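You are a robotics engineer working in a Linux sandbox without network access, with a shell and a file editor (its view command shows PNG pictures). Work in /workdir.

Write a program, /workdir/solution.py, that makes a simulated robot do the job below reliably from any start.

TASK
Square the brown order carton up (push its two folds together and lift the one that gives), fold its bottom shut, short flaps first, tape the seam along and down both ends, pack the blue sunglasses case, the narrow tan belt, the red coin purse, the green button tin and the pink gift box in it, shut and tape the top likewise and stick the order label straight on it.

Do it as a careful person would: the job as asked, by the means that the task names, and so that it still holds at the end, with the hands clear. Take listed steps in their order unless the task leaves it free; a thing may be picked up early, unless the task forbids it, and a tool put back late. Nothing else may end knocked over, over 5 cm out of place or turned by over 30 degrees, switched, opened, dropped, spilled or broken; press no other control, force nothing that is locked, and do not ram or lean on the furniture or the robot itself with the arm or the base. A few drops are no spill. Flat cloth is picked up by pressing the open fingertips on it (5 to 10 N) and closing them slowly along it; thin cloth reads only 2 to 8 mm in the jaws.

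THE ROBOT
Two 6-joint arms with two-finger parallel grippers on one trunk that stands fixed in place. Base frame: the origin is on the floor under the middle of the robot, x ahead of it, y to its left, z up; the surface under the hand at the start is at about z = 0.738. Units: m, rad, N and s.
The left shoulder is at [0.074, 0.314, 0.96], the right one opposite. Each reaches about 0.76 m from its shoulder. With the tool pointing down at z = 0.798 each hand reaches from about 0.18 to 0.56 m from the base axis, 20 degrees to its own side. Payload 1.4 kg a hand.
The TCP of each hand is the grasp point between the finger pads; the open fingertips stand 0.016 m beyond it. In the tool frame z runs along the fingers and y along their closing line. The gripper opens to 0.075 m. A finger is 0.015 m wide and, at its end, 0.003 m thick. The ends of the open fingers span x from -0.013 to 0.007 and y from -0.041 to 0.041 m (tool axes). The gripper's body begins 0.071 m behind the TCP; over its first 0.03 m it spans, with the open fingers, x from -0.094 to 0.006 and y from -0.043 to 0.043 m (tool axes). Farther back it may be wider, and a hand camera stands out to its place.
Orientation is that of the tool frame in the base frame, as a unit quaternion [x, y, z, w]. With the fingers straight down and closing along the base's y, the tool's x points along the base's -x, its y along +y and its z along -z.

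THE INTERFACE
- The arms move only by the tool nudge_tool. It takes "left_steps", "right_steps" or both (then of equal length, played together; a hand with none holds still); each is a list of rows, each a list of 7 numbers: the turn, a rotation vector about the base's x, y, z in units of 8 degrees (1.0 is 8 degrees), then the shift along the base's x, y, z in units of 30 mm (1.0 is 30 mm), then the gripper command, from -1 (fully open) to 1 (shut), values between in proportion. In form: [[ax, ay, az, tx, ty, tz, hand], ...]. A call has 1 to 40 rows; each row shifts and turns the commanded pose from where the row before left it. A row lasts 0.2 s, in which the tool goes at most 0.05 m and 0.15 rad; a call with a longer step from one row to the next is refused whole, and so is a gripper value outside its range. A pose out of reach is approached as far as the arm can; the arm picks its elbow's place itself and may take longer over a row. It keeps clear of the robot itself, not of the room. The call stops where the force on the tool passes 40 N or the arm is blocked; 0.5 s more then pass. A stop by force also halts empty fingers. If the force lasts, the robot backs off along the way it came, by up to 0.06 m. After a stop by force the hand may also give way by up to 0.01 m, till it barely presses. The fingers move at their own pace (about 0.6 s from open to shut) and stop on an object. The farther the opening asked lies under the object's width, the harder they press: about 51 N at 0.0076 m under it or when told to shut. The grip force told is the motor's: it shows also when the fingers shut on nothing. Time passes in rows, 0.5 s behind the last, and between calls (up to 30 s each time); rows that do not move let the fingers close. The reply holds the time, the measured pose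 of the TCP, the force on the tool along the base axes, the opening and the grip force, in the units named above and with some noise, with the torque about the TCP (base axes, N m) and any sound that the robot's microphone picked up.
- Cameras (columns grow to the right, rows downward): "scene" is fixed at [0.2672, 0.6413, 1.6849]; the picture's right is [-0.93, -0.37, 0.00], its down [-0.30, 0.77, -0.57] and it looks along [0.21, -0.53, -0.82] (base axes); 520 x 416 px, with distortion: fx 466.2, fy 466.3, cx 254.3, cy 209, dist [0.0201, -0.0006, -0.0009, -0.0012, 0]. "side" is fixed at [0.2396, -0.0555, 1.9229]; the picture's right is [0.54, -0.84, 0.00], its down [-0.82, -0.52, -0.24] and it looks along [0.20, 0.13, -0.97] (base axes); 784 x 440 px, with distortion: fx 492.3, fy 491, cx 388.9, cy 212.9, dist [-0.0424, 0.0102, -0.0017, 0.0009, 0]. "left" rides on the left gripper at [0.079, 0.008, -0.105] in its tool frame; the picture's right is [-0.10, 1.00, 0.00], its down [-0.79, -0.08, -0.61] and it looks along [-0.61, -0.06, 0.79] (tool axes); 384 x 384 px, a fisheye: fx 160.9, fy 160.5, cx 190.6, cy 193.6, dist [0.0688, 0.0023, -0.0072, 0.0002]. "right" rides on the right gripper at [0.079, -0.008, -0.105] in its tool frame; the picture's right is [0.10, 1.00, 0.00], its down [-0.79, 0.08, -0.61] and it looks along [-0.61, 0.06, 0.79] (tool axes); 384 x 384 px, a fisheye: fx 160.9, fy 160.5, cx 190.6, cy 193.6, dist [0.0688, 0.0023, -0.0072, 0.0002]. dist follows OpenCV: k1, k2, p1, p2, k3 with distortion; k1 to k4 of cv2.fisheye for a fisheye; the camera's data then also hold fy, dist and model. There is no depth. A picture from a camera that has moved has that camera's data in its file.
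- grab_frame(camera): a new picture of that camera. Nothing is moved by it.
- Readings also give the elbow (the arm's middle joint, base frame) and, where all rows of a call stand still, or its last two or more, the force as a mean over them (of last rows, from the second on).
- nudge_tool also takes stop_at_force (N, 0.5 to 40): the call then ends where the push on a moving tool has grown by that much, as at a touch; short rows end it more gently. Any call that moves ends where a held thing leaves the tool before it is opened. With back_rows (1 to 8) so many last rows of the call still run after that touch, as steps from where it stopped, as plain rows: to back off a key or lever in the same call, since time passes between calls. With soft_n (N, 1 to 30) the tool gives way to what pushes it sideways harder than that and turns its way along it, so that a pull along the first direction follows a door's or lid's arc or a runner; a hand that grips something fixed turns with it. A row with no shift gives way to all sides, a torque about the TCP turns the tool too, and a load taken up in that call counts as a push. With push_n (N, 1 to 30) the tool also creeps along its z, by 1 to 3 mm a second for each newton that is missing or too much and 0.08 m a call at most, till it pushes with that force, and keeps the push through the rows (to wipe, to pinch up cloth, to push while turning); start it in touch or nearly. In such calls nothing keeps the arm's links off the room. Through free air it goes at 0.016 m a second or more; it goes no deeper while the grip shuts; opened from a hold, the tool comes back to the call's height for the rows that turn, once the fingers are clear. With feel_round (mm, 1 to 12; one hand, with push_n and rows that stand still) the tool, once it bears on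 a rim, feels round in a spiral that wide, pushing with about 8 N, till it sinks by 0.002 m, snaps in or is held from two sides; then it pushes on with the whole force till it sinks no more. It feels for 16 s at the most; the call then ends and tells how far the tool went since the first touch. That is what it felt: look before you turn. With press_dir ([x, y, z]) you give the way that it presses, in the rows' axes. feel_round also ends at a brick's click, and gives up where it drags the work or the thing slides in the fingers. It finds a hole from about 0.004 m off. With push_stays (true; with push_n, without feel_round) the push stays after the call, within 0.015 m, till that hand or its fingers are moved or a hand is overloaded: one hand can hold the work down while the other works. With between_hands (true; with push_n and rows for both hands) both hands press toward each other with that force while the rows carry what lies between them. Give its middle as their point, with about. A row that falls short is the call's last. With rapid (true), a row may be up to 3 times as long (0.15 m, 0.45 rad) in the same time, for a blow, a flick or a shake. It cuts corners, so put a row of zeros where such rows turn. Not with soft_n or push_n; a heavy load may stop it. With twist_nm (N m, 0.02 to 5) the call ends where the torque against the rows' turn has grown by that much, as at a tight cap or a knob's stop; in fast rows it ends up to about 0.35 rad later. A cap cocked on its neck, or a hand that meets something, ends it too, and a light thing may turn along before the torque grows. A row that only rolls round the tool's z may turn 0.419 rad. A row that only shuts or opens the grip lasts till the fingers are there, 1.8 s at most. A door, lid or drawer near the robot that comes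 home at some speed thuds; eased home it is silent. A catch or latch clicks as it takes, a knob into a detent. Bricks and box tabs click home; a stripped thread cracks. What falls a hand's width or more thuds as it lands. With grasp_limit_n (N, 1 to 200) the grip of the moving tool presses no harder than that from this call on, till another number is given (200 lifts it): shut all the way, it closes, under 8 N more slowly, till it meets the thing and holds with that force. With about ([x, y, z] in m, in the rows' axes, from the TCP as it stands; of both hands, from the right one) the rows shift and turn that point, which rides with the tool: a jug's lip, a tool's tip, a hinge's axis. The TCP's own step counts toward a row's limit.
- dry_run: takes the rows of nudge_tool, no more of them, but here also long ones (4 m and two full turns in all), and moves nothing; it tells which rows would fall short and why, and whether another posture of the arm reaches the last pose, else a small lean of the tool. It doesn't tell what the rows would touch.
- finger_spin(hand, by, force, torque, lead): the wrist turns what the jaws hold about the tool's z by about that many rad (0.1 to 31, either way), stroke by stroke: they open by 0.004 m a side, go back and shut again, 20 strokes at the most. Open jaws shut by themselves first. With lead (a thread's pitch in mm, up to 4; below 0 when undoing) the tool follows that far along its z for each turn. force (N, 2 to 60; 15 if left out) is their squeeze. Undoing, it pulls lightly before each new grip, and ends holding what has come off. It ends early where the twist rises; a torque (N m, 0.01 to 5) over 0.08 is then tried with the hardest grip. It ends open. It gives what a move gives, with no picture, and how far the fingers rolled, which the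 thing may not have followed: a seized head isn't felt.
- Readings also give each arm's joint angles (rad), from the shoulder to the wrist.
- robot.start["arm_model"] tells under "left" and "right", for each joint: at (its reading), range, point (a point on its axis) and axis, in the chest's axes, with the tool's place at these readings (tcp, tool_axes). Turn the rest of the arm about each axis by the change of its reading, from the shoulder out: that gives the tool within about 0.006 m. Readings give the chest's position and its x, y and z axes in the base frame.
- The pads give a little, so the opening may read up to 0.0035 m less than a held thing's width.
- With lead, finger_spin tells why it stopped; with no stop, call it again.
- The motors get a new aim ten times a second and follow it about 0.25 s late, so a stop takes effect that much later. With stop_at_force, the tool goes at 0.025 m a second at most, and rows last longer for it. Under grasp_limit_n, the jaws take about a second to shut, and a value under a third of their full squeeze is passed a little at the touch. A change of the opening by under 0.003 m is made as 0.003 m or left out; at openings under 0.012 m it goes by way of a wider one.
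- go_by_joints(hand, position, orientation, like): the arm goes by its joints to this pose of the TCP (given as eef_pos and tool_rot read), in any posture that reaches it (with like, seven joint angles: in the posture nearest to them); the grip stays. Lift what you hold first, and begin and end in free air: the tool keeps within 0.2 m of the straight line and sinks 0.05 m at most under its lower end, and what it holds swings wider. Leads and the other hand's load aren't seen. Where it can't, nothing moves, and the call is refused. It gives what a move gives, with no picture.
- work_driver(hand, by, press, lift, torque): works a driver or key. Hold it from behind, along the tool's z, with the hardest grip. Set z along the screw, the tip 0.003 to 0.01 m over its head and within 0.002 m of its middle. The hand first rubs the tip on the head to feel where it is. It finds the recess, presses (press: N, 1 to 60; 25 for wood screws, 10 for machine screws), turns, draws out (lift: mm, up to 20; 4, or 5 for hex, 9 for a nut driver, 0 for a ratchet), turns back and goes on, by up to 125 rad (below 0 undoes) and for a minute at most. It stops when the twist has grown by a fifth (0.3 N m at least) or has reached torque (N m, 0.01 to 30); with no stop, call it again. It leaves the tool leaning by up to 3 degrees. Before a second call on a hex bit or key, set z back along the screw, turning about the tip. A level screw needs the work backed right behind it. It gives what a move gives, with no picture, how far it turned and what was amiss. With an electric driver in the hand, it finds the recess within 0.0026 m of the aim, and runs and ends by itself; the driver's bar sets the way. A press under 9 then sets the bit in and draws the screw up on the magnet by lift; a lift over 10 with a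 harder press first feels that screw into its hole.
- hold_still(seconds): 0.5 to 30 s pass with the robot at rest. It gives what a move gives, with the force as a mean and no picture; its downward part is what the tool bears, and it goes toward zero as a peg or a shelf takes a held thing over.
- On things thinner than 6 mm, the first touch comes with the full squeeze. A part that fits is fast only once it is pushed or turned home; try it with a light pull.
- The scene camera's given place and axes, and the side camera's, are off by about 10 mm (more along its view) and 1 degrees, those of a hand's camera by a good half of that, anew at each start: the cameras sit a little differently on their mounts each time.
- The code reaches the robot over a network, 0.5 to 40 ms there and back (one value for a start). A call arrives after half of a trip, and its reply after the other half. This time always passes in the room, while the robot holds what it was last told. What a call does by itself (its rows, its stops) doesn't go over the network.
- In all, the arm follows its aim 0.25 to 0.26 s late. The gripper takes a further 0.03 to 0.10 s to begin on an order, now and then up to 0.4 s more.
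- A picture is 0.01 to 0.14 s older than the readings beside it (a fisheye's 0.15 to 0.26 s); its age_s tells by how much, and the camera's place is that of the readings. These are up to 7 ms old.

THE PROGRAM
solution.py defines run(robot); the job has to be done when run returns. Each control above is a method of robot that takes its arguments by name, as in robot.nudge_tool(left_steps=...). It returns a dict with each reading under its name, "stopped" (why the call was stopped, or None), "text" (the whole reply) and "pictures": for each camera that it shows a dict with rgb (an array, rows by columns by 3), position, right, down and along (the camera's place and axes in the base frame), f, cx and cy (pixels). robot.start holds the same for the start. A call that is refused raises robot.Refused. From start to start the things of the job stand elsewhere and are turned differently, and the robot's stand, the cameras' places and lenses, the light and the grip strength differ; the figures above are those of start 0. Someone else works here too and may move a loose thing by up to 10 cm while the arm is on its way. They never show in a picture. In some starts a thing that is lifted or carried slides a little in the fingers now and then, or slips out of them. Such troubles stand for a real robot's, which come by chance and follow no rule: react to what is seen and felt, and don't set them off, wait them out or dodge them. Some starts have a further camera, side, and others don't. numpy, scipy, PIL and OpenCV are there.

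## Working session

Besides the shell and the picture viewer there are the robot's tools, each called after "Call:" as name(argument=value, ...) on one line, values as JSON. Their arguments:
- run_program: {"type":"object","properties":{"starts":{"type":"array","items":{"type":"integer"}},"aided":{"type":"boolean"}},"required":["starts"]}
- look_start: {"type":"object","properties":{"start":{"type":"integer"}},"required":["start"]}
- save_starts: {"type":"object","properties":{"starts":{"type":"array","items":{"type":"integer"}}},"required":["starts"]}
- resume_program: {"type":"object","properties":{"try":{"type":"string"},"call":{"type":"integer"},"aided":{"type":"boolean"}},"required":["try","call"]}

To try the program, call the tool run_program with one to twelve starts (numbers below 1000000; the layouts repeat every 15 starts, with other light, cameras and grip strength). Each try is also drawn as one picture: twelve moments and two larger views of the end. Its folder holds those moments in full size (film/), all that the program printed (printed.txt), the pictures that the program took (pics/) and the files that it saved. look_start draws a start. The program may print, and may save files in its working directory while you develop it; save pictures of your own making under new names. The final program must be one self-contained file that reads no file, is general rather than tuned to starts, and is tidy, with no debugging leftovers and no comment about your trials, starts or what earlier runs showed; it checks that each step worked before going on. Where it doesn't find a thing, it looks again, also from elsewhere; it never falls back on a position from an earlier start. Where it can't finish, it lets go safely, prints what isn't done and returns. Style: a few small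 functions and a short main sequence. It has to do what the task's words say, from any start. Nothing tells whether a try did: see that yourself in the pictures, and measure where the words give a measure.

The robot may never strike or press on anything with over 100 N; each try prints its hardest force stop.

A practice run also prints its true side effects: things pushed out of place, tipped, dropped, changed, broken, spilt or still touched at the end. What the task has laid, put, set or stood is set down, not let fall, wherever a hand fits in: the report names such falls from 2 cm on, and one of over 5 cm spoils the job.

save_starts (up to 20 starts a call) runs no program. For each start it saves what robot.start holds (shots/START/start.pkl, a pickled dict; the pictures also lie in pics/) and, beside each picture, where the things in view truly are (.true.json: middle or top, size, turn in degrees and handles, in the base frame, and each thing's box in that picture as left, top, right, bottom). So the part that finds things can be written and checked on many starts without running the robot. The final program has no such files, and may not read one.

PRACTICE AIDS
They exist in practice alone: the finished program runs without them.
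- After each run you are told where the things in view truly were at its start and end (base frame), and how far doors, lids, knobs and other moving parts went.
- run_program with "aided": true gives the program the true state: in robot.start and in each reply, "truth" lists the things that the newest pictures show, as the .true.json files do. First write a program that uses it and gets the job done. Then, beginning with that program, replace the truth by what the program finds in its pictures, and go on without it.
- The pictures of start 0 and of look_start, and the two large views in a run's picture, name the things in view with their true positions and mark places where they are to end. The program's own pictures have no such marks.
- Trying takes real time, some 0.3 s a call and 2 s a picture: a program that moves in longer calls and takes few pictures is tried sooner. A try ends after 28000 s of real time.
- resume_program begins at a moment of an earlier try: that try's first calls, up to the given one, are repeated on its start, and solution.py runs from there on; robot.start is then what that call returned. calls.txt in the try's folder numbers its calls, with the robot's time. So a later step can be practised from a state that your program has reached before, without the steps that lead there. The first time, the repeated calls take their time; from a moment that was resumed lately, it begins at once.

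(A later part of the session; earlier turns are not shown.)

```bash
cd /workdir && cat src/10_geometry.py src/20_camera.py src/25_things.py
```

```text
"""Sets up the order carton, packs it, tapes it and labels it, with two arms and their cameras.

Poses are 4 x 4 matrices in the base frame. Lengths are in metres; angles that are written out
are in degrees, joint angles in radians.
"""
import collections
import functools
import itertools

import cv2
import numpy as np
from scipy import ndimage, sparse
from scipy.spatial import ConvexHull
from scipy.spatial.transform import Rotation

LEFT, RIGHT = HANDS = ("left", "right")
SIDE, OTHER = {LEFT: 1.0, RIGHT: -1.0}, {LEFT: RIGHT, RIGHT: LEFT}
X, Y, Z = np.eye(3)
RANDOM = np.random.default_rng(0)


class Trouble(Exception):
    """A step has not worked."""


# ---------------------------------------------------------------- poses

def dot(a, b):
    return (a * b).sum(-1)


def norm(v):
    return np.linalg.norm(v, axis=-1)


def unit(v):
    v = np.asarray(v, float)
    return v / (norm(v)[..., None] + 1e-12)


def frame(origin, axes=np.eye(3)):
    pose = np.zeros(np.broadcast_shapes(np.shape(origin)[:-1], np.shape(axes)[:-2]) + (4, 4))
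    pose[..., :3, :3], pose[..., :3, 3], pose[..., 3, 3] = axes, origin, 1
    return pose


def shift(x=0.0, y=0.0, z=0.0):
    return frame(np.stack(np.broadcast_arrays(x, y, z), -1))


def twist(vector):
    """The pose that is shifted by the first three numbers and turned by the last three."""
    return frame(vector[..., :3], Rotation.from_rotvec(vector[..., 3:]).as_matrix())


def turn(axis, degrees):
    cross, angle = np.cross(np.eye(3), unit(axis)), np.radians(degrees)[..., None, None]
    return frame(0 * X, np.eye(3) + np.sin(angle) * cross + (1 - np.cos(angle)) * (cross @ cross))


def pointing(origin, along, across):
    """The pose whose z runs along `along` and whose y lies nearest to `across`."""
    z = unit(along)
    x = unit(np.cross(across, z))
    return frame(origin, np.stack([x, np.cross(z, x), z], -1))


def inverse(pose):
    return np.linalg.inv(pose)


def place(pose):
    return pose[..., :3, 3]


def heading(pose):
    return np.degrees(np.arctan2(pose[1, 0], pose[0, 0]))


def apply(pose, points):
    origin = place(pose) if pose.ndim == 2 else place(pose)[..., None, :]
    return np.asarray(points, float) @ pose[..., :3, :3].swapaxes(-1, -2) + origin


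def difference(start, end):
    """The shift and the rotation vector, in base axes, that lead from one pose to another."""
    spin = Rotation.from_matrix(end[..., :3, :3] @ start[..., :3, :3].swapaxes(-1, -2))
    return np.concatenate([place(end) - place(start), spin.as_rotvec()], -1)


def effort(start, end):
    """How far apart poses are, a radian counting as 0.15 m."""
    step = difference(start, end)
    return norm(step[..., :3]) + 0.15 * norm(step[..., 3:])


def blend(start, end, count):
    """So many even steps from one pose to another."""
    steps = twist(difference(start, end) * np.arange(1, count + 1)[:, None] / count)
    return frame(place(start) + place(steps), steps[:, :3, :3] @ start[:3, :3])


def search(cost, usual, spread, rounds=500):
    """The values within a spread of the usual ones that cost least; straying costs a little."""
    best, least = np.zeros(len(usual)), cost(*usual)
    for scale in np.geomspace(1, 0.03, rounds):
        trial = np.clip(best + scale * RANDOM.normal(size=len(best)), -1, 1)
        price = cost(*(usual + trial * spread)) + 0.002 * trial @ trial
        if price < least:
            best, least = trial, price
    return usual + best * spread


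# ---------------------------------------------------------------- the arm

LOW = np.array([-2.583, -1.536, 0.035, -1.536, 0.035, -2.059])
HIGH = np.array([3.019, 2.059, 3.054, 1.536, 3.107, 2.059])
UPPER_ARM, FOREARM, ELBOW_KINK, WRIST, HAND, CRANK = 0.264, 0.2522, 0.2402, 0.0739, 0.1663, 0.044
STIFFNESS = np.array([295.0, 270.0, 270.0, 15.5, 13.0, 10.5])
WIDE = 0.075
FINGERTIP = shift(-0.003, 0, 0.016)


def arm_base(hand):
    return np.array([0.06, 0.3 * SIDE[hand], 0.96])


def arm_plane(bearing):
    outward = np.stack([np.cos(bearing), np.sin(bearing), 0 * bearing], -1)
    return outward, np.cross(Z, outward)


def mix(angle, first, second):
    return np.cos(angle)[..., None] * first + np.sin(angle)[..., None] * second


def arm_links(hand, joints):
    """The places of shoulder, elbow, both wrist joints and the wrist motor; the tool's pose."""
    q, side = np.moveaxis(np.asarray(joints, float), -1, 0), SIDE[hand]
    outward, normal = arm_plane(-side * q[0])
    pitch = q[1] + q[2] + q[3]
    shoulder = arm_base(hand) + 0.02 * outward
    elbow = shoulder + UPPER_ARM * mix(q[1], Z, outward)
    bend = elbow + FOREARM * mix(q[1] + q[2] - ELBOW_KINK, Z, outward)
    wrist = bend + WRIST * mix(pitch, Z, outward)
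    z = mix(side * (q[4] - np.pi / 2), mix(pitch, Z, outward), normal)
    unrolled = mix(pitch, outward, -Z)
    x = mix(-side * q[5], unrolled, np.cross(z, unrolled))
    tool = frame(wrist + HAND * z + CRANK * x, np.stack([x, np.cross(z, x), z], -1))
    return shoulder, elbow, bend, wrist, wrist - 0.05 * unrolled, tool


def tool_pose(hand, joints):
    return arm_links(hand, joints)[-1]


def solve_arm(hand, pose):
    """The joint angles for tool poses, and the room to the nearest limit (below 0: too far)."""
    side, x, z = SIDE[hand], pose[..., :3, 0], pose[..., :3, 2]
    wrist = place(pose) - HAND * z - CRANK * x - arm_base(hand)
    bearing = np.arctan2(wrist[..., 1], wrist[..., 0])
    outward, normal = arm_plane(bearing)
    pitch = (np.arctan2(dot(z, outward), z[..., 2]) + 0.5) % (2 * np.pi) - 0.5
    far = dot(wrist, outward) - 0.02 - WRIST * np.sin(pitch)
    high = wrist[..., 2] - WRIST * np.cos(pitch)
    stretch = (far ** 2 + high ** 2 - UPPER_ARM ** 2 - FOREARM ** 2) / (2 * UPPER_ARM * FOREARM)
    bend = np.arccos(np.clip(stretch, -1, 1))
    lean = np.arctan2(far, high) - np.arctan2(FOREARM * np.sin(bend),
                                              UPPER_ARM + FOREARM * np.cos(bend))
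    unrolled = mix(pitch, outward, -Z)
    roll = np.arctan2(dot(x, np.cross(z, unrolled)), dot(x, unrolled))
    swing = np.arcsin(np.clip(dot(z, normal), -1, 1))
    joints = np.stack([-side * bearing, lean, bend + ELBOW_KINK, pitch - lean - bend - ELBOW_KINK,
                       np.pi / 2 + side * swing, -side * roll], -1)
    room = np.minimum(joints - LOW, HIGH - joints).min(-1)
    return joints, np.minimum(room, 2 * (0.98 - stretch))


def joint_rates(hand, joints, point=FINGERTIP):
    """How a frame that rides on the tool shifts and turns with each joint."""
    return difference(tool_pose(hand, joints) @ point,
                      tool_pose(hand, joints + 1e-5 * np.eye(6)) @ point) / 1e-5


def bearing_on(hand, pose, force, point=FINGERTIP):
    """The pose to ask for, so that the soft arm stands at `pose` and pushes with `force`."""
    joints = solve_arm(hand, pose)[0]
    give = joint_rates(hand, joints, point)[:, :3] @ force / STIFFNESS
    return tool_pose(hand, joints + give) @ inverse(tool_pose(hand, joints)) @ pose


def beads(start, end, count):
    """Balls (x, y, z, radius) in a line."""
    return np.linspace(start, end, count)


def hand_balls(gap):
    """Balls that fill a hand, in its tool frame."""
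    finger = np.vstack([beads((0.004, 0.002, 0.013, 0.003), (-0.006, 0.012, -0.05, 0.013), 6),
                        beads((-0.01, 0.002, 0.013, 0.003), (-0.06, 0.012, -0.05, 0.013), 6)])
    finger[:, 1] += gap / 2
    rails = [beads((x, -0.032, -0.083, 0.013), (x, 0.032, -0.083, 0.013), 4)
             for x in (-0.082, -0.006)]
    return np.vstack([finger, finger * [1, -1, 1, 1], *rails,
                      beads((-CRANK, 0, -0.1, 0.033), (-CRANK, 0, -0.16, 0.033), 3),
                      beads((0, 0, -0.14, 0.012), (0.06, 0, -0.13, 0.012), 4),
                      [(0.086, 0, -0.118, 0.026)]])


def arm_balls(hand, joints, in_hand):
    """The middles and radii of balls that fill an arm; `in_hand` are those on its tool."""
    *links, tool = arm_links(hand, joints)
    stations = np.r_[np.linspace(0.25, 2, 10), 3, 4]
    weights = np.array([np.interp(stations, range(5), row) for row in np.eye(5)]).T
    middles = np.concatenate([weights @ np.stack(links, -2), apply(tool, in_hand[:, :3])], -2)
    return middles, np.r_[weights @ [0.045, 0.065, 0.043, 0.036, 0.04], in_hand[:, 3]]


# ---------------------------------------------------------------- the hand cameras

TIP_CORNERS = np.array([[0.007, -0.0387, 0.014], [0.007, 0.0387, 0.014]])
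JOINT_PLAY = np.radians([0.3, 0.3, 0.3, 0.35, 0.4, 0.5])


class View:
    """A picture of a hand's fisheye camera, with the best known pose of that camera."""

    def __init__(self, hand, picture, joints):
        self.hand, self.joints, self.rgb = hand, joints, picture["rgb"]
        self.focal = np.array([picture["f"], picture["fy"]])
        self.centre = np.array([picture["cx"], picture["cy"]])
        self.angles = np.linspace(0, 1.6, 400)
        self.radii = self.angles * np.polyval([*picture["dist"][::-1], 1], self.angles ** 2)
        self.pose = pointing(picture["position"], picture["along"], picture["down"])
        self.mount = inverse(tool_pose(hand, joints)) @ self.pose
        half = len(self.rgb) // 2
        self.clear = cv2.circle(np.zeros(self.rgb.shape[:2], np.uint8), (half, half), half - 7, 1, -1)

    @property
    def tool(self):
        return self.pose @ inverse(self.mount)

    def pixels(self, points):
        local = apply(inverse(self.pose), points)
        angle = np.arctan2(norm(local[..., :2]), local[..., 2])
        radius = np.interp(angle, self.angles, self.radii)
        return unit(local[..., :2]) * radius[..., None] * self.focal + self.centre

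    def bearings(self, pixels):
        """The unit rays through pixels, in the camera's axes."""
        flat = (pixels - self.centre) / self.focal
        angle = np.interp(norm(flat), self.radii, self.angles)[..., None]
        return np.concatenate([unit(flat) * np.sin(angle), np.cos(angle)], -1)

    def cover(self, middles, radii):
        """Leaves out the pixels that balls may hide."""
        offsets = middles - place(self.pose)
        sizes = self.focal[0] * np.arcsin(np.minimum(1, (radii + 0.004) / norm(offsets)))
        ahead = offsets @ self.pose[:3, 2] > 0.02
        for spot, size in zip(self.pixels(middles[ahead]), sizes[ahead]):
            cv2.circle(self.clear, spot.round().astype(int).tolist(), int(1.2 * size), 0, -1)

    def find_features(self):
        grey = cv2.cvtColor(self.rgb, cv2.COLOR_RGB2GRAY)
        finder = cv2.SIFT_create(1200, contrastThreshold=0.015)
        spots, looks = finder.detectAndCompute(grey, self.clear)
        if len(spots) < 2:
            self.rays, self.looks = np.tile(Z, (2, 1)), np.zeros((2, 128), np.float32)
            return
        self.rays = self.bearings(np.array([spot.pt for spot in spots]) - 0.25)
        self.looks = np.sqrt(looks / looks.sum(1, keepdims=True))


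def match_features(views):
    """For every feature that a pair of views shares: both view numbers and both rays."""
    found = []
    for view in views:
        view.find_features()
    for i, j in itertools.combinations(range(len(views)), 2):
        if norm(place(views[i].pose) - place(views[j].pose)) < 0.04:
            continue
        alike = views[i].looks @ views[j].looks.T
        best = alike.argmax(1)
        second, first = np.partition(alike, -2, axis=1)[:, -2:].T
        good = (1 - first < 0.6 * (1 - second)) & (alike.argmax(0)[best] == np.arange(len(best)))
        found.append((np.full(good.sum(), i), np.full(good.sum(), j),
                      views[i].rays[good], views[j].rays[best[good]]))
    return [np.concatenate(column) for column in zip(*found)]


def ray_misses(poses, matches):
    """By what angle each matched pair of rays fails to meet, and its slopes over both poses."""
    i, j, ray_i, ray_j = matches
    a, b = dot(poses[i, :3, :3], ray_i[:, None]), dot(poses[j, :3, :3], ray_j[:, None])
    base = place(poses)[j] - place(poses)[i]
    off_a, off_b = (base - ray * dot(ray, base)[:, None] for ray in (a, b))
    scale = np.hypot(norm(off_a), norm(off_b))[:, None]
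    miss = dot(base, np.cross(a, b) / scale)
    moved = np.cross(a, b) - miss[:, None] * (off_a + off_b) / scale
    slopes = np.hstack([-moved, np.cross(a, np.cross(b, base)),
                        moved, np.cross(b, np.cross(base, a))]) / scale
    columns = np.hstack([6 * k[:, None] + np.arange(6) for k in (i, j)])
    return miss, sparse.csr_matrix((slopes.ravel(), columns.ravel(), 12 * np.arange(len(i) + 1)),
                                   shape=(len(i), 6 * len(poses)))


def adjust(poses_of, spread, matches, coarsest):
    """The likeliest values (of the given spread) whose camera poses make matched rays meet."""
    values, nudges = np.zeros(len(spread)), 1e-5 * np.eye(len(spread))
    for tolerance in [*np.geomspace(coarsest, 0.002, 10), *[0.002] * 6]:
        poses = poses_of(values)
        miss, slopes = ray_misses(poses, matches)
        weight = 1 / (1 + (miss / tolerance) ** 2) / (2 * tolerance)
        slopes = sparse.diags(weight) @ slopes
        chain = np.array([difference(poses, poses_of(values + d)).ravel() for d in nudges]) / 1e-5
        values -= np.linalg.solve(chain @ (slopes.T @ slopes) @ chain.T + np.diag(spread ** -2),
                                  chain @ (slopes.T @ (miss * weight)) + values / spread ** 2)
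    return values, int((abs(miss) < 0.004).sum())


def find_mount(views):
    """Where the camera sits on the hand, from the open fingertips that all its pictures share."""
    view, zoom = views[0], 4
    grey = np.percentile([cv2.cvtColor(v.rgb, cv2.COLOR_RGB2GRAY) for v in views], 60, axis=0)
    grey = cv2.resize(grey, None, fx=zoom, fy=zoom, interpolation=cv2.INTER_CUBIC)
    tips = []
    for u, v in (view.pixels(apply(view.tool, TIP_CORNERS)) * zoom).astype(int) - 110:
        patch = grey[v:v + 260, u:u + 220]
        dark = patch < (np.percentile(patch, 2) + np.percentile(patch, 60)) / 2
        blobs, _ = ndimage.label(dark)
        rows, columns = np.nonzero(blobs == np.bincount(blobs[dark]).argmax())
        tips.append([u + columns[rows < rows.min() + 6].mean(), v + rows.min() - 0.5])
    rays = view.bearings((np.array(tips) + 0.5) / zoom - 0.5) @ view.mount[:3, :3].T
    rays /= np.hypot(rays[:, 0], rays[:, 2])[:, None]
    seen = rays * np.ptp(TIP_CORNERS[:, 1]) / np.ptp(rays[:, 1])
    return frame((TIP_CORNERS - seen).mean(0), view.mount[:3, :3])


def calibrate(views):
    """Puts the views in their true poses; returns each arm's joint offsets and camera mount."""
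    own = {hand: [v for v in views if v.hand == hand] for hand in HANDS}
    views = own[LEFT] + own[RIGHT]
    seat = {hand: find_mount(own[hand]) for hand in HANDS}
    pivot = frame(TIP_CORNERS.mean(0))

    def unpack(values):
        for hand, rows in zip(HANDS, values.reshape(2, -1, 6)):
            mount = pivot @ twist(rows[1]) @ inverse(pivot) @ seat[hand]
            joints = np.array([v.joints for v in own[hand]]) + rows[0] + rows[2:]
            yield rows[0], mount, tool_pose(hand, joints) @ mount

    spread = np.tile(np.r_[[0.03] * 6, [0.0005] * 3, [0.008] * 3,
                           np.tile(JOINT_PLAY, len(own[LEFT]))], 2)
    matches = match_features(views)
    values, support = adjust(lambda v: np.vstack([poses for _, _, poses in unpack(v)]),
                             spread, matches, 0.06)
    if support < 500:
        raise Trouble("the cameras see too little to find their true places")
    offsets, mounts = {}, {}
    for hand, (offsets[hand], mounts[hand], poses) in zip(HANDS, unpack(values)):
        for view, view.pose in zip(own[hand], poses):
            view.mount = mounts[hand]
    return offsets, mounts


# ---------------------------------------------------------------- what things look like

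# Hue (degrees), saturation and brightness, each from and to, once the table has its usual green.
COLOURS = {"table": (85, 175, 0.09, 0.35, 0.15, 1), "card": (15, 72, 0.2, 1, 0.1, 1),
           "white": (0, 360, 0, 0.12, 0.52, 1), "dark": (0, 360, 0, 0.5, 0, 0.48),
           "red": (340, 378, 0.3, 1, 0.12, 1), "amber": (18, 62, 0.45, 1, 0.15, 1),
           "tan": (10, 45, 0.33, 1, 0.15, 1), "green": (95, 160, 0.25, 1, 0.12, 1),
           "blue": (195, 255, 0.22, 1, 0.08, 1), "pink": (290, 368, 0.07, 0.55, 0.2, 1)}
TABLE_GREEN = (0.59, 0.71, 0.61)

LENGTH, WIDTH, WALL, FLAP, CARD = 0.24, 0.17, 0.102, 0.085, 0.003
OPEN, SHUT = (0, 0), (90, 90)
TRAY_FLOOR, FEEDER_HEIGHT, LABEL = 0.004, 0.075, np.array([0.114, 0.076])
GUN_HEIGHT, HANDLE_Y = 0.029, -0.015
ROLL, ROLLER, ROLLER_RADIUS = shift(0.04, 0.011), shift(0.143, -0.047), 0.012
# Colour, plan (two sides or a diameter) and height, in the order of packing.
GOODS = {"sunglasses case": ("blue", (0.135, 0.048), 0.034), "belt": ("tan", (0.056,), 0.028),
         "coin purse": ("red", (0.072, 0.046), 0.024), "button tin": ("green", (0.051,), 0.023),
         "gift box": ("pink", (0.048, 0.048), 0.03)}

# Blocks are (pose, size). Marks are (colour, weight, points), a weight below 0 for "not this";
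# marks on edges also have the normals of both faces, and count only where they are the outline.
Shape = collections.namedtuple("Shape", "blocks marks")


class Thing:
    """Something on the table, where it was last seen or put."""

    def __init__(self, shape, pose):
        self.shape, self.pose, self.skew = shape, pose, 0.0

    def blocks(self):
        return [(self.pose @ pose, size) for pose, size in self.shape.blocks]

    def edges(self):
        return edge_points(self.shape.blocks, 4)


def edge_points(blocks, count):
    return np.vstack([apply(pose, outline(size[:2], -size[2] / 2, size[2] / 2, count=count))
                      for pose, size in blocks])


def distances(points, blocks):
    """How far each point lies outside the nearest of the blocks."""
    nearest = np.ones(points.shape[:-1])
    for pose, size in blocks:
        beyond = abs((points - place(pose)) @ pose[:3, :3]) - np.array(size) / 2
        nearest = np.minimum(nearest, norm(np.maximum(beyond, 0)) + np.minimum(beyond.max(-1), 0))
    return nearest


def outline(plan, *heights, grown=0.0, count=6):
    """Points round a rectangle or a circle at each of the heights."""
    side = np.column_stack([np.linspace(-1, 1, count, endpoint=False), -np.ones(count)])
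    ring = np.vstack([side, -side, side[:, ::-1] * [-1, 1], side[:, ::-1] * [1, -1]])
    ring = (unit(ring) if len(plan) == 1 else ring) * (np.array(plan) / 2 + grown)
    return np.vstack([np.insert(ring, 2, z, axis=1) for z in heights])


def contour_marks(colour, blocks):
    """Marks just within and just beyond the outer edges of blocks."""
    hull = ConvexHull(edge_points(blocks, 1))
    normals, found = hull.equations[:, :3], []
    for (face, corner), neighbour in np.ndenumerate(hull.neighbors):
        if face < neighbour and normals[face] @ normals[neighbour] < 0.95:
            a, b = hull.points[np.delete(hull.simplices[face], corner)]
            found += [(point, normals[face], normals[neighbour])
                      for point in np.linspace(a, b, 2 + int(norm(b - a) / 0.04))[1:-1]
                      if distances(point, blocks) < 0.003]
    points, *faces = np.swapaxes(found, 0, 1)
    return [(colour, weight, points + beyond * unit(sum(faces)), *faces)
            for weight, beyond in ((1, -0.003), (-1, 0.005))]


def flat_shape():
    plan = (WALL + 2 * FLAP, LENGTH + WIDTH)
    return Shape([(shift(z=CARD), (*plan, 2 * CARD))],
                 [("card", 1, outline(plan, CARD, grown=-0.003, count=10)),
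                  ("card", -1, outline(plan, CARD, grown=0.012))])


def carton_shape(lower=OPEN, upper=OPEN):
    """Walls and flaps about the middle, x along the seam; each end's short and long flap angle."""
    short_sides, long_sides = plates = [], []
    for quarter in range(4):
        long = quarter % 2
        across, along = (WIDTH, LENGTH) if long else (LENGTH, WIDTH)
        wall = turn(Z, 90 * quarter) @ shift((across + CARD) / 2) @ turn(Y, -90)
        plates[long].append((wall, (WALL, along + CARD, CARD)))
        for end, angles in ((1, upper), (-1, lower)):
            hinge = shift(end * (WALL / 2 - 0.005 * (not long))) @ turn(Y, -end * angles[long])
            plates[long].append((wall @ hinge @ shift(end * FLAP / 2), (FLAP, along + CARD, CARD)))
    return Shape(short_sides + long_sides,
                 contour_marks("card", short_sides) + contour_marks("card", long_sides))


def good_shape(colour, plan, height):
    sides = np.delete(outline(plan, 0.25 * height, 0.8 * height, grown=-0.0025), np.s_[::6], 0)
    return Shape([(shift(z=height / 2), (plan[0], plan[-1], height))],
                 [(colour, 2, sides),
                  (colour, -1, outline(plan, height / 2, grown=0.02))])


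def gun_shape():
    """The tape gun on its side, x from the handle to the head."""
    handle = shift(-0.082, HANDLE_Y)
    return Shape([(handle, (0.131, 0.022, 0.03)), (ROLL, (0.1, 0.1, 0.056)),
                  (shift(0.122, -0.025), (0.064, 0.075, 0.056))],
                 [("red", 1, apply(handle, outline((0.131, 0.022), -0.01, 0.01, grown=-0.002))),
                  ("red", 1, apply(ROLL, outline((0.068,), 0.028))),
                  ("amber", 1, apply(ROLL, outline((0.098,), 0.026)))])


def feeder_shape():
    """The feeder about its label's middle, x from the label's free end inward."""
    body, plan = shift(0.026), (0.118, 0.12)
    margin = outline(LABEL, 0, grown=0.003, count=10)
    return Shape([(body @ shift(z=-FEEDER_HEIGHT / 2), (*plan, FEEDER_HEIGHT))],
                 [("white", 2, outline(LABEL, 0, grown=-0.003, count=10)),
                  ("white", -1, margin[margin[:, 0] > -0.025]),
                  ("table", -1, apply(body, outline(plan, 0, -0.07, grown=-0.004))),
                  ("dark", 1, apply(body, outline(plan, -0.01, -0.06, grown=-0.006)))])


def tray_shape():
    plan = (0.21, 0.28)
    return Shape([(shift(z=0.006), (*plan, 0.012))],
                 [("table", -1, outline(plan, 0.008, grown=-0.008)),
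                  ("card", -1, outline(plan, 0.008, grown=-0.015)),
                  ("table", 1, outline(plan, 0, grown=0.02))])


def board_shape():
    """The instruction board about the middle of its foot; it leans back along x."""
    face, plan = turn(Y, -70) @ shift(0.21), (0.42, 0.42)
    foot = np.linspace((0, -0.2, 0), (0, 0.2, 0), 15)
    beside = outline(plan, 0, grown=0.012, count=14)
    return Shape([(face @ shift(z=-0.04), (0.44, 0.44, 0.08))],
                 [("white", 1, foot + [0.003, 0, 0.008]), ("table", 1, foot - 0.008 * X),
                  ("white", 1, apply(face, outline(plan, 0, grown=-0.006))),
                  ("table", -3, apply(face, outline(plan, 0, grown=-0.03))),
                  ("table", 1, apply(face, beside[abs(beside[:, 0] + 0.14) < 0.06]))])


def table_shape():
    """The table top about the middle of its near edge."""
    edge = np.linspace((0, -0.45, 0), (0, 0.45, 0), 30)
    return Shape([(shift(0.5, 0, -0.2), (1.0, 2.0, 0.4))],
                 [("table", 1, edge + 0.008 * X), ("table", -1, edge - 0.012 * X)])


# ---------------------------------------------------------------- finding things in pictures

def table_colour(views):
    pixels = np.vstack([view.rgb[view.clear > 0][::7] for view in views]).astype(float)
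    green = (pixels[:, 1] > 1.05 * pixels[:, [0, 2]].max(1)) & (pixels[:, 1] > 80)
    if green.sum() < 200:
        raise Trouble(f"the {views[0].hand} camera does not show the table")
    return np.median(pixels[green], 0)


def colour_mask(view, colour):
    balanced = [np.interp(view.rgb[..., c], [0, view.green[c], 255], [0, TABLE_GREEN[c], 1])
                for c in range(3)]
    hsv = cv2.cvtColor(np.dstack(balanced).astype(np.float32), cv2.COLOR_RGB2HSV)
    low, high = COLOURS[colour][::2], COLOURS[colour][1::2]
    hsv[..., 0] = (hsv[..., 0] - low[0]) % 360 + low[0]
    mask = ((hsv >= low) & (hsv <= high)).all(-1).astype(np.float32)
    return cv2.morphologyEx(mask, cv2.MORPH_CLOSE, np.ones((3, 3)))


@functools.lru_cache(120)
def evidence(view, colour, wanted, blur):
    """For each pixel, how much it speaks for (up to 1) or against (down to -1) a mark on it."""
    if blur > 1:
        return cv2.GaussianBlur(evidence(view, colour, wanted, 1), None, blur)
    mask = colour_mask(view, colour)
    wrong = cv2.GaussianBlur(1 - mask if wanted else mask, None, 0.9)
    return (wanted - wrong ** 2) * view.clear


def agreement(views, shape, poses, blur=1):
    """How well the pictures bear out each of the poses: 1 at best."""
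    total, seen = 0, 1e-9
    for colour, weight, points, *faces in shape.marks:
        for view in views:
            pixels = view.pixels(apply(poses, points)).astype(np.float32)
            found = cv2.remap(evidence(view, colour, weight > 0, blur), pixels, None,
                              cv2.INTER_LINEAR)
            in_view = 0.15 + 0.85 * cv2.remap(view.clear, pixels, None, cv2.INTER_NEAREST)
            if faces:
                sight = apply(inverse(poses), place(view.pose)[None]) - points
                counts = dot(sight, faces[0]) * dot(sight, faces[1]) < 0
                found, in_view = found * counts, in_view * counts
            total += abs(weight) * found.mean(-1)
            seen += max(weight, 0) * in_view.mean(-1)
    return total / seen


def vary(poses, spread, count):
    """Poses near the given ones; the spread is that of shift, turn and shear."""
    changes = RANDOM.uniform(-1, 1, (count, 7)) * spread
    poses, steps = poses[np.arange(count) % len(poses)], twist(changes[:, :6])
    shear = np.eye(3) + changes[:, 6, None, None] * np.outer(X, Y)
    return frame(place(poses) + place(steps), steps[:, :3, :3] @ poses[:, :3, :3] @ shear)


def on_table(reach, degrees, height=0.0, shear=0.0):
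    """The spread of a thing that stands on a level surface."""
    return np.array([reach, reach, height, 0, 0, np.radians(degrees), shear])


def fit(views, shape, guess, spread, count=1500):
    """The pose within the spread of a guess that suits the pictures best, and how well."""
    poses = np.vstack([[guess], vary(np.array([guess]), spread, count)])
    step = np.minimum(spread, [0.04, 0.04, 0.02, 0.3, 0.3, 0.4, 0.3])
    for scale in np.geomspace(1, 0.015, 22):
        blur = 6 if scale > 0.6 else 3 if scale > 0.2 else 1
        keep = int(3 + 25 * scale)
        best = poses[np.argsort(-agreement(views, shape, poses, blur))[:keep]]
        poses = np.vstack([best, vary(best, scale * step, 40 + 5 * keep)])
        poses = poses[(abs(place(poses) - place(guess)) <= spread[:3] + 1e-6).all(1)]
    return best[0], agreement(views, shape, best[:1])[0]
```

```bash
cd /workdir && cat src/30_rig.py src/40_find.py
```

```text
# ---------------------------------------------------------------- moving the robot

BODY = [(shift(0, 0, 0.86), (0.29, 0.86, 0.09)), (shift(-0.02, 0, 1.3), (0.1, 0.1, 1.0)),
        *[(shift(0.06, y, 0.95), (0.1, 0.1, 0.1)) for y in (-0.3, 0.3)]]
ROOMY = 0.03
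WANDER = np.array([0.6, 0.6, 0.6, 1, 1, 1])


class Arms:
    """Both arms, moved by true tool poses rather than by what the motors read."""

    def __init__(self, robot):
        self.robot, self.reading = robot, robot.start
        self.sent = {hand: self.motor_pose(hand) for hand in HANDS}
        self.pose = dict(self.sent)
        self.opening = dict.fromkeys(HANDS, WIDE)
        self.offsets = dict.fromkeys(HANDS, np.zeros(6))

    def joints(self, hand):
        return np.delete(self.reading[hand + "_joint angles"], 2)

    def motor_pose(self, hand):
        return frame(self.reading[hand + "_eef_pos"], tool_pose(hand, self.joints(hand))[:3, :3])

    def felt_pose(self, hand):
        return tool_pose(hand, solve_arm(hand, self.motor_pose(hand))[0] + self.offsets[hand])

    def force(self, hand):
        return np.array(self.reading[hand + "_wrist_force"])

    def gap(self, hand):
        return self.reading[hand + "_finger_gap"]

    def rows(self, hand, poses):
        joints = solve_arm(hand, poses)[0] - self.offsets[hand]
        sent = tool_pose(hand, np.clip(joints, LOW + 0.01, HIGH - 0.01))
        steps = difference(np.vstack([[self.sent[hand]], sent[:-1]]), sent)
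        grip = np.full(len(sent), 1 - 2 * self.opening[hand] / WIDE)
        rows = np.column_stack([np.degrees(steps[:, 3:]) / 8, steps[:, :3] / 0.03, grip])
        return rows.tolist(), sent[-1]

    def play(self, paths, **options):
        """Goes through one pose a row. Returns why the robot stopped early, if it did."""
        for first in range(0, max(map(len, paths.values())), 40):
            part = {hand: np.array(path[first:first + 40]) for hand, path in paths.items()}
            rows = {hand: self.rows(hand, part[hand]) for hand in part}
            steps = {hand + "_steps": rows[hand][0] for hand in part}
            self.reading = self.robot.nudge_tool(**steps, **options)
            for hand in part:
                self.sent[hand], self.pose[hand] = rows[hand][1], part[hand][-1]
                if "now the measured" in self.reading["text"]:
                    self.sent[hand], self.pose[hand] = self.motor_pose(hand), self.felt_pose(hand)
            if self.reading["stopped"]:
                return self.reading["stopped"]
        return None

    def move(self, ways, speed=0.15, spin=0.6, **options):
        """Moves the hands in step and in straight lines, each through its pose or poses."""
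        ways = {hand: np.vstack([[self.pose[hand]], np.reshape(way, (-1, 4, 4))])
                for hand, way in ways.items()}
        legs = np.array([difference(way[:-1], way[1:]) for way in ways.values()])
        seconds = np.maximum(norm(legs[..., :3]) / speed, norm(legs[..., 3:]) / spin).max(0)
        counts = np.maximum(1, np.ceil(seconds / 0.2 - 0.05)).astype(int)
        return self.play({hand: np.vstack([blend(*leg) for leg in zip(way, way[1:], counts)])
                          for hand, way in ways.items()}, **options)

    def arcs(self, starts, goals):
        """The rows that lead from poses to others with all joints turning evenly."""
        ends = {hand: solve_arm(hand, np.array([starts[hand], goals[hand]]))[0] for hand in goals}
        for count in itertools.count(3):
            paths = {hand: tool_pose(hand, np.linspace(*ends[hand], count)) for hand in ends}
            steps = np.array([difference(path[:-1], path[1:]) for path in paths.values()])
            if norm(steps[..., :3]).max() < 0.04 and norm(steps[..., 3:]).max() < 0.13:
                return {hand: path[1:] for hand, path in paths.items()}

    def wait(self, seconds):
        self.reading = self.robot.hold_still(seconds=seconds)

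    def grip(self, hand, opening, **options):
        self.opening[hand] = opening
        self.play({hand: [self.pose[hand]] * 2}, **options)


class Rig(Arms):
    """The arms with their cameras, and their ways round the things that these have shown."""

    def __init__(self, robot):
        super().__init__(robot)
        self.things, self.mounts, self.greens = {}, {}, {}
        self.load = dict.fromkeys(HANDS, np.zeros((0, 4)))

    def balls(self, hand, poses):
        in_hand = np.vstack([hand_balls(self.opening[hand]), self.load[hand]])
        return arm_balls(hand, solve_arm(hand, np.asarray(poses))[0], in_hand)

    def look(self, *hands):
        """Pictures from arms that have come to rest, without the parts that show the robot."""
        self.wait(0.5)
        views = []
        for hand in hands:
            picture = self.robot.grab_frame(camera=hand)["pictures"][hand]
            view = View(hand, picture, self.joints(hand))
            if self.mounts:
                view.mount, view.green = self.mounts[hand], self.greens[hand]
                view.pose = self.felt_pose(hand) @ view.mount
            for arm in HANDS:
                view.cover(*self.balls(arm, self.felt_pose(arm)))
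            views.append(view)
        return views

    def blocks(self, but=()):
        return [block for name, thing in self.things.items() if name not in but
                for block in thing.blocks()]

    def clearance(self, hand, poses, but=(), other=None):
        """The room between an arm at each pose and the robot and all things but some."""
        middles, radii = self.balls(hand, poses)
        room = distances(middles, self.blocks(but))
        room[..., 7:] = np.minimum(room[..., 7:], distances(middles[..., 7:, :], BODY))
        if other is not None:
            others, sizes = self.balls(OTHER[hand], other)
            squares = (dot(middles, middles)[..., None] + dot(others, others)[..., None, :]
                       - 2 * middles @ others.swapaxes(-1, -2))
            room = np.minimum(room, (np.sqrt(abs(squares)) - sizes).min(-1) - 0.015)
        return (room - radii).min(-1)

    def ease(self, hand, poses, but=(), other=None):
        """The clearance, or the room in the joints where that is less."""
        return np.minimum(self.clearance(hand, poses, but, other),
                          0.12 * solve_arm(hand, np.asarray(poses))[1])

    def route(self, hand, goal):
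        """Poses that lead through free air to the goal, or None."""
        def room(joints):
            return self.clearance(hand, tool_pose(hand, joints), other=self.pose[OTHER[hand]])

        def free(first, last):
            path = np.linspace(first, last, 24)
            allowed = room(ends) - 0.003 + 0.04 * norm(path[..., None, :] - ends)
            return (room(path) > np.minimum(0.025, allowed.min(-1))).all(0)

        if self.ease(hand, goal, other=self.pose[OTHER[hand]]) < 0:
            return None
        start, end = ends = solve_arm(hand, np.array([self.pose[hand], goal]))[0]
        if free(start, end):
            return [goal]
        for spread in (0.25, 0.5, 0.8, 1.2):
            stops = np.linspace(start, end, 80) + spread * RANDOM.normal(size=(80, 6)) * WANDER
            stops = np.clip(stops, LOW + 0.15, HIGH - 0.15)
            stops = stops[(abs(solve_arm(hand, tool_pose(hand, stops))[0] - stops) < 1e-3).all(1)
                          & (solve_arm(hand, tool_pose(hand, stops))[1] > 0.1)]
            ways = itertools.product([start], stops[free(start, stops)], stops[free(stops, end)], [end])
            for way in sorted(ways, key=lambda way: norm(np.diff(way, axis=0) / WANDER).sum())[:60]:
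                if free(way[1], way[2]):
                    return tool_pose(hand, way[1:])
        return None

    def go(self, hand, goals):
        """Brings a hand through free air to the first of the poses that it finds a way to."""
        for goal in np.reshape(goals, (-1, 4, 4))[:4]:
            stops = self.route(hand, goal)
            if stops is not None:
                legs = [self.arcs({hand: a}, {hand: b})[hand]
                        for a, b in zip([self.pose[hand], *stops], stops)]
                stopped = self.play({hand: np.vstack(legs)})
                if stopped:
                    raise Trouble(f"the {hand} hand was stopped on its way: {stopped}")
                return
        raise Trouble(f"the {hand} hand finds no free way")

    def go_near(self, hand, poses, costs):
        """Brings a hand to the cheapest of the poses that has room round it."""
        lack = np.maximum(0, ROOMY - self.ease(hand, poses, other=self.pose[OTHER[hand]]))
        turned = norm(solve_arm(hand, poses)[0] - solve_arm(hand, self.pose[hand])[0])
        self.go(hand, poses[np.argsort(costs + 0.02 * turned + 30 * lack)])

    def park(self, hand):
        rest = pointing((0.3, 0.45 * SIDE[hand], 1.08), (0.7, 0, -1), Y)
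        poses = vary(rest[None], np.array([0.1, 0.1, 0.1, 0.5, 0.5, 0.5, 0]), 300)
        self.go_near(hand, poses, effort(rest, poses))

    def reach(self, goals):
        """Brings hands to poses in free air, one after the other, each making way if need be."""
        for hand, goal in goals.items():
            other = OTHER[hand]
            wanted = min(ROOMY, self.clearance(hand, goal, other=goals.get(other)) - 0.002)
            if self.clearance(hand, goal, other=self.pose[other]) < wanted:
                self.park(other)
            self.go(hand, goal)

    def aim(self, hand, target, offset):
        """Brings a hand's camera to about that offset from a point, looking at it."""
        spots = target + offset + RANDOM.normal(size=(1500, 3)) * np.linspace(0, 0.15, 1500)[:, None]
        along = unit(target - spots) + RANDOM.uniform(-0.12, 0.12, spots.shape)
        poses = pointing(spots, along, RANDOM.normal(size=spots.shape)) @ turn(Y, 12)
        self.go_near(hand, poses @ frame(-place(self.mounts[hand])), norm(spots - target - offset))


# ---------------------------------------------------------------- looking over the table

# The left hand's place, direction and roll; the right hand mirrors it.
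SURVEY = [((0.28, 0.52, 0.98), (0.7, 0.1, -1), 0), ((0.43, 0.50, 0.93), (0.9, 0.3, -1), 70),
          ((0.42, 0.38, 0.91), (0.5, -1.0, -1), 20), ((0.30, 0.30, 1.05), (1.0, -1.2, -0.8), -70),
          ((0.44, 0.28, 0.92), (1.0, 0.0, -1), -80), ((0.40, 0.17, 0.90), (0.4, -0.5, -1), -20),
          ((0.42, 0.15, 1.02), (1.0, -0.5, -0.6), 40), ((0.36, 0.25, 0.98), (0.9, 0.5, -1), 20)]


def survey(rig):
    """Looks over the table from many postures and calibrates arms and cameras on the pictures."""
    views = []
    for spot, along, roll in SURVEY:
        mirror = {hand: np.array([1, SIDE[hand], 1]) for hand in HANDS}
        rig.play(rig.arcs(rig.pose, {hand: pointing(spot * mirror[hand], along * mirror[hand], Y)
                                     @ turn(Z, roll * SIDE[hand]) for hand in HANDS}))
        views += rig.look(*HANDS)
    rig.offsets, rig.mounts = calibrate(views)
    rig.pose = {hand: rig.felt_pose(hand) for hand in HANDS}
    rig.greens = {hand: table_colour([v for v in views if v.hand == hand]) for hand in HANDS}
    for view in views:
        view.green = rig.greens[view.hand]
    return views


def spot(rig, name, views, spread, least, count=1500):
    """Notes where the pictures show a thing. Tells whether they do."""
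    thing = rig.things[name]
    pose, score = fit(views, thing.shape, thing.pose, spread, count)
    if score > least:
        thing.pose = pointing(place(pose), pose[:3, 2], np.cross(pose[:3, 2], pose[:3, 0]))
        thing.skew = np.degrees(np.arctan(pose[:3, 0] @ pose[:3, 1]))
    return score > least


def find(rig, name, outlooks, spread, least, views=()):
    """Looks for a thing from each (hand, camera offset), and from elsewhere until it shows."""
    for stray in (0, 0.06, 0.1):
        pictures = list(views)
        for hand, offset in outlooks:
            offset = offset + stray * RANDOM.uniform((0, -1, 0), 1)
            rig.aim(hand, place(rig.things[name].pose), offset)
            pictures += rig.look(hand)
        if spot(rig, name, pictures, spread * (1 + 3 * stray), least):
            return rig.things[name].pose
    raise Trouble(f"the {name} is not to be seen")


def map_table(rig):
    """Finds the flat carton, which gives the table's height, and then all that stands round it."""
    views = survey(rig)

    def add(name, shape, guess, spread):
        rig.things[name] = Thing(shape, guess)
        if not spot(rig, name, views, spread, 0.3, 4000):
            hand = LEFT if place(guess)[1] > 0 else RIGHT
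            find(rig, name, [(hand, (-0.2, y, 0.4)) for y in (-0.1, 0.1)], spread, 0.4)

    add("carton", flat_shape(), shift(0.45, 0.05, 0.74), on_table(0.25, 60, 0.03))
    top = place(rig.things["carton"].pose)[2]
    add("table", table_shape(), shift(0.25, 0, top), on_table(0.2, 20) * [1, 0, 1, 1, 1, 1, 1])
    add("board", board_shape(), shift(0.75, 0, top), on_table(0.25, 45))
    add("tape gun", gun_shape(), shift(0.5, -0.35, top + GUN_HEIGHT), on_table(0.25, 60))
    add("label", feeder_shape(), shift(0.5, -0.45, top + FEEDER_HEIGHT), on_table(0.25, 60))
    add("tray", tray_shape(), shift(0.5, 0.5, top), on_table(0.25, 90))
    return views
```

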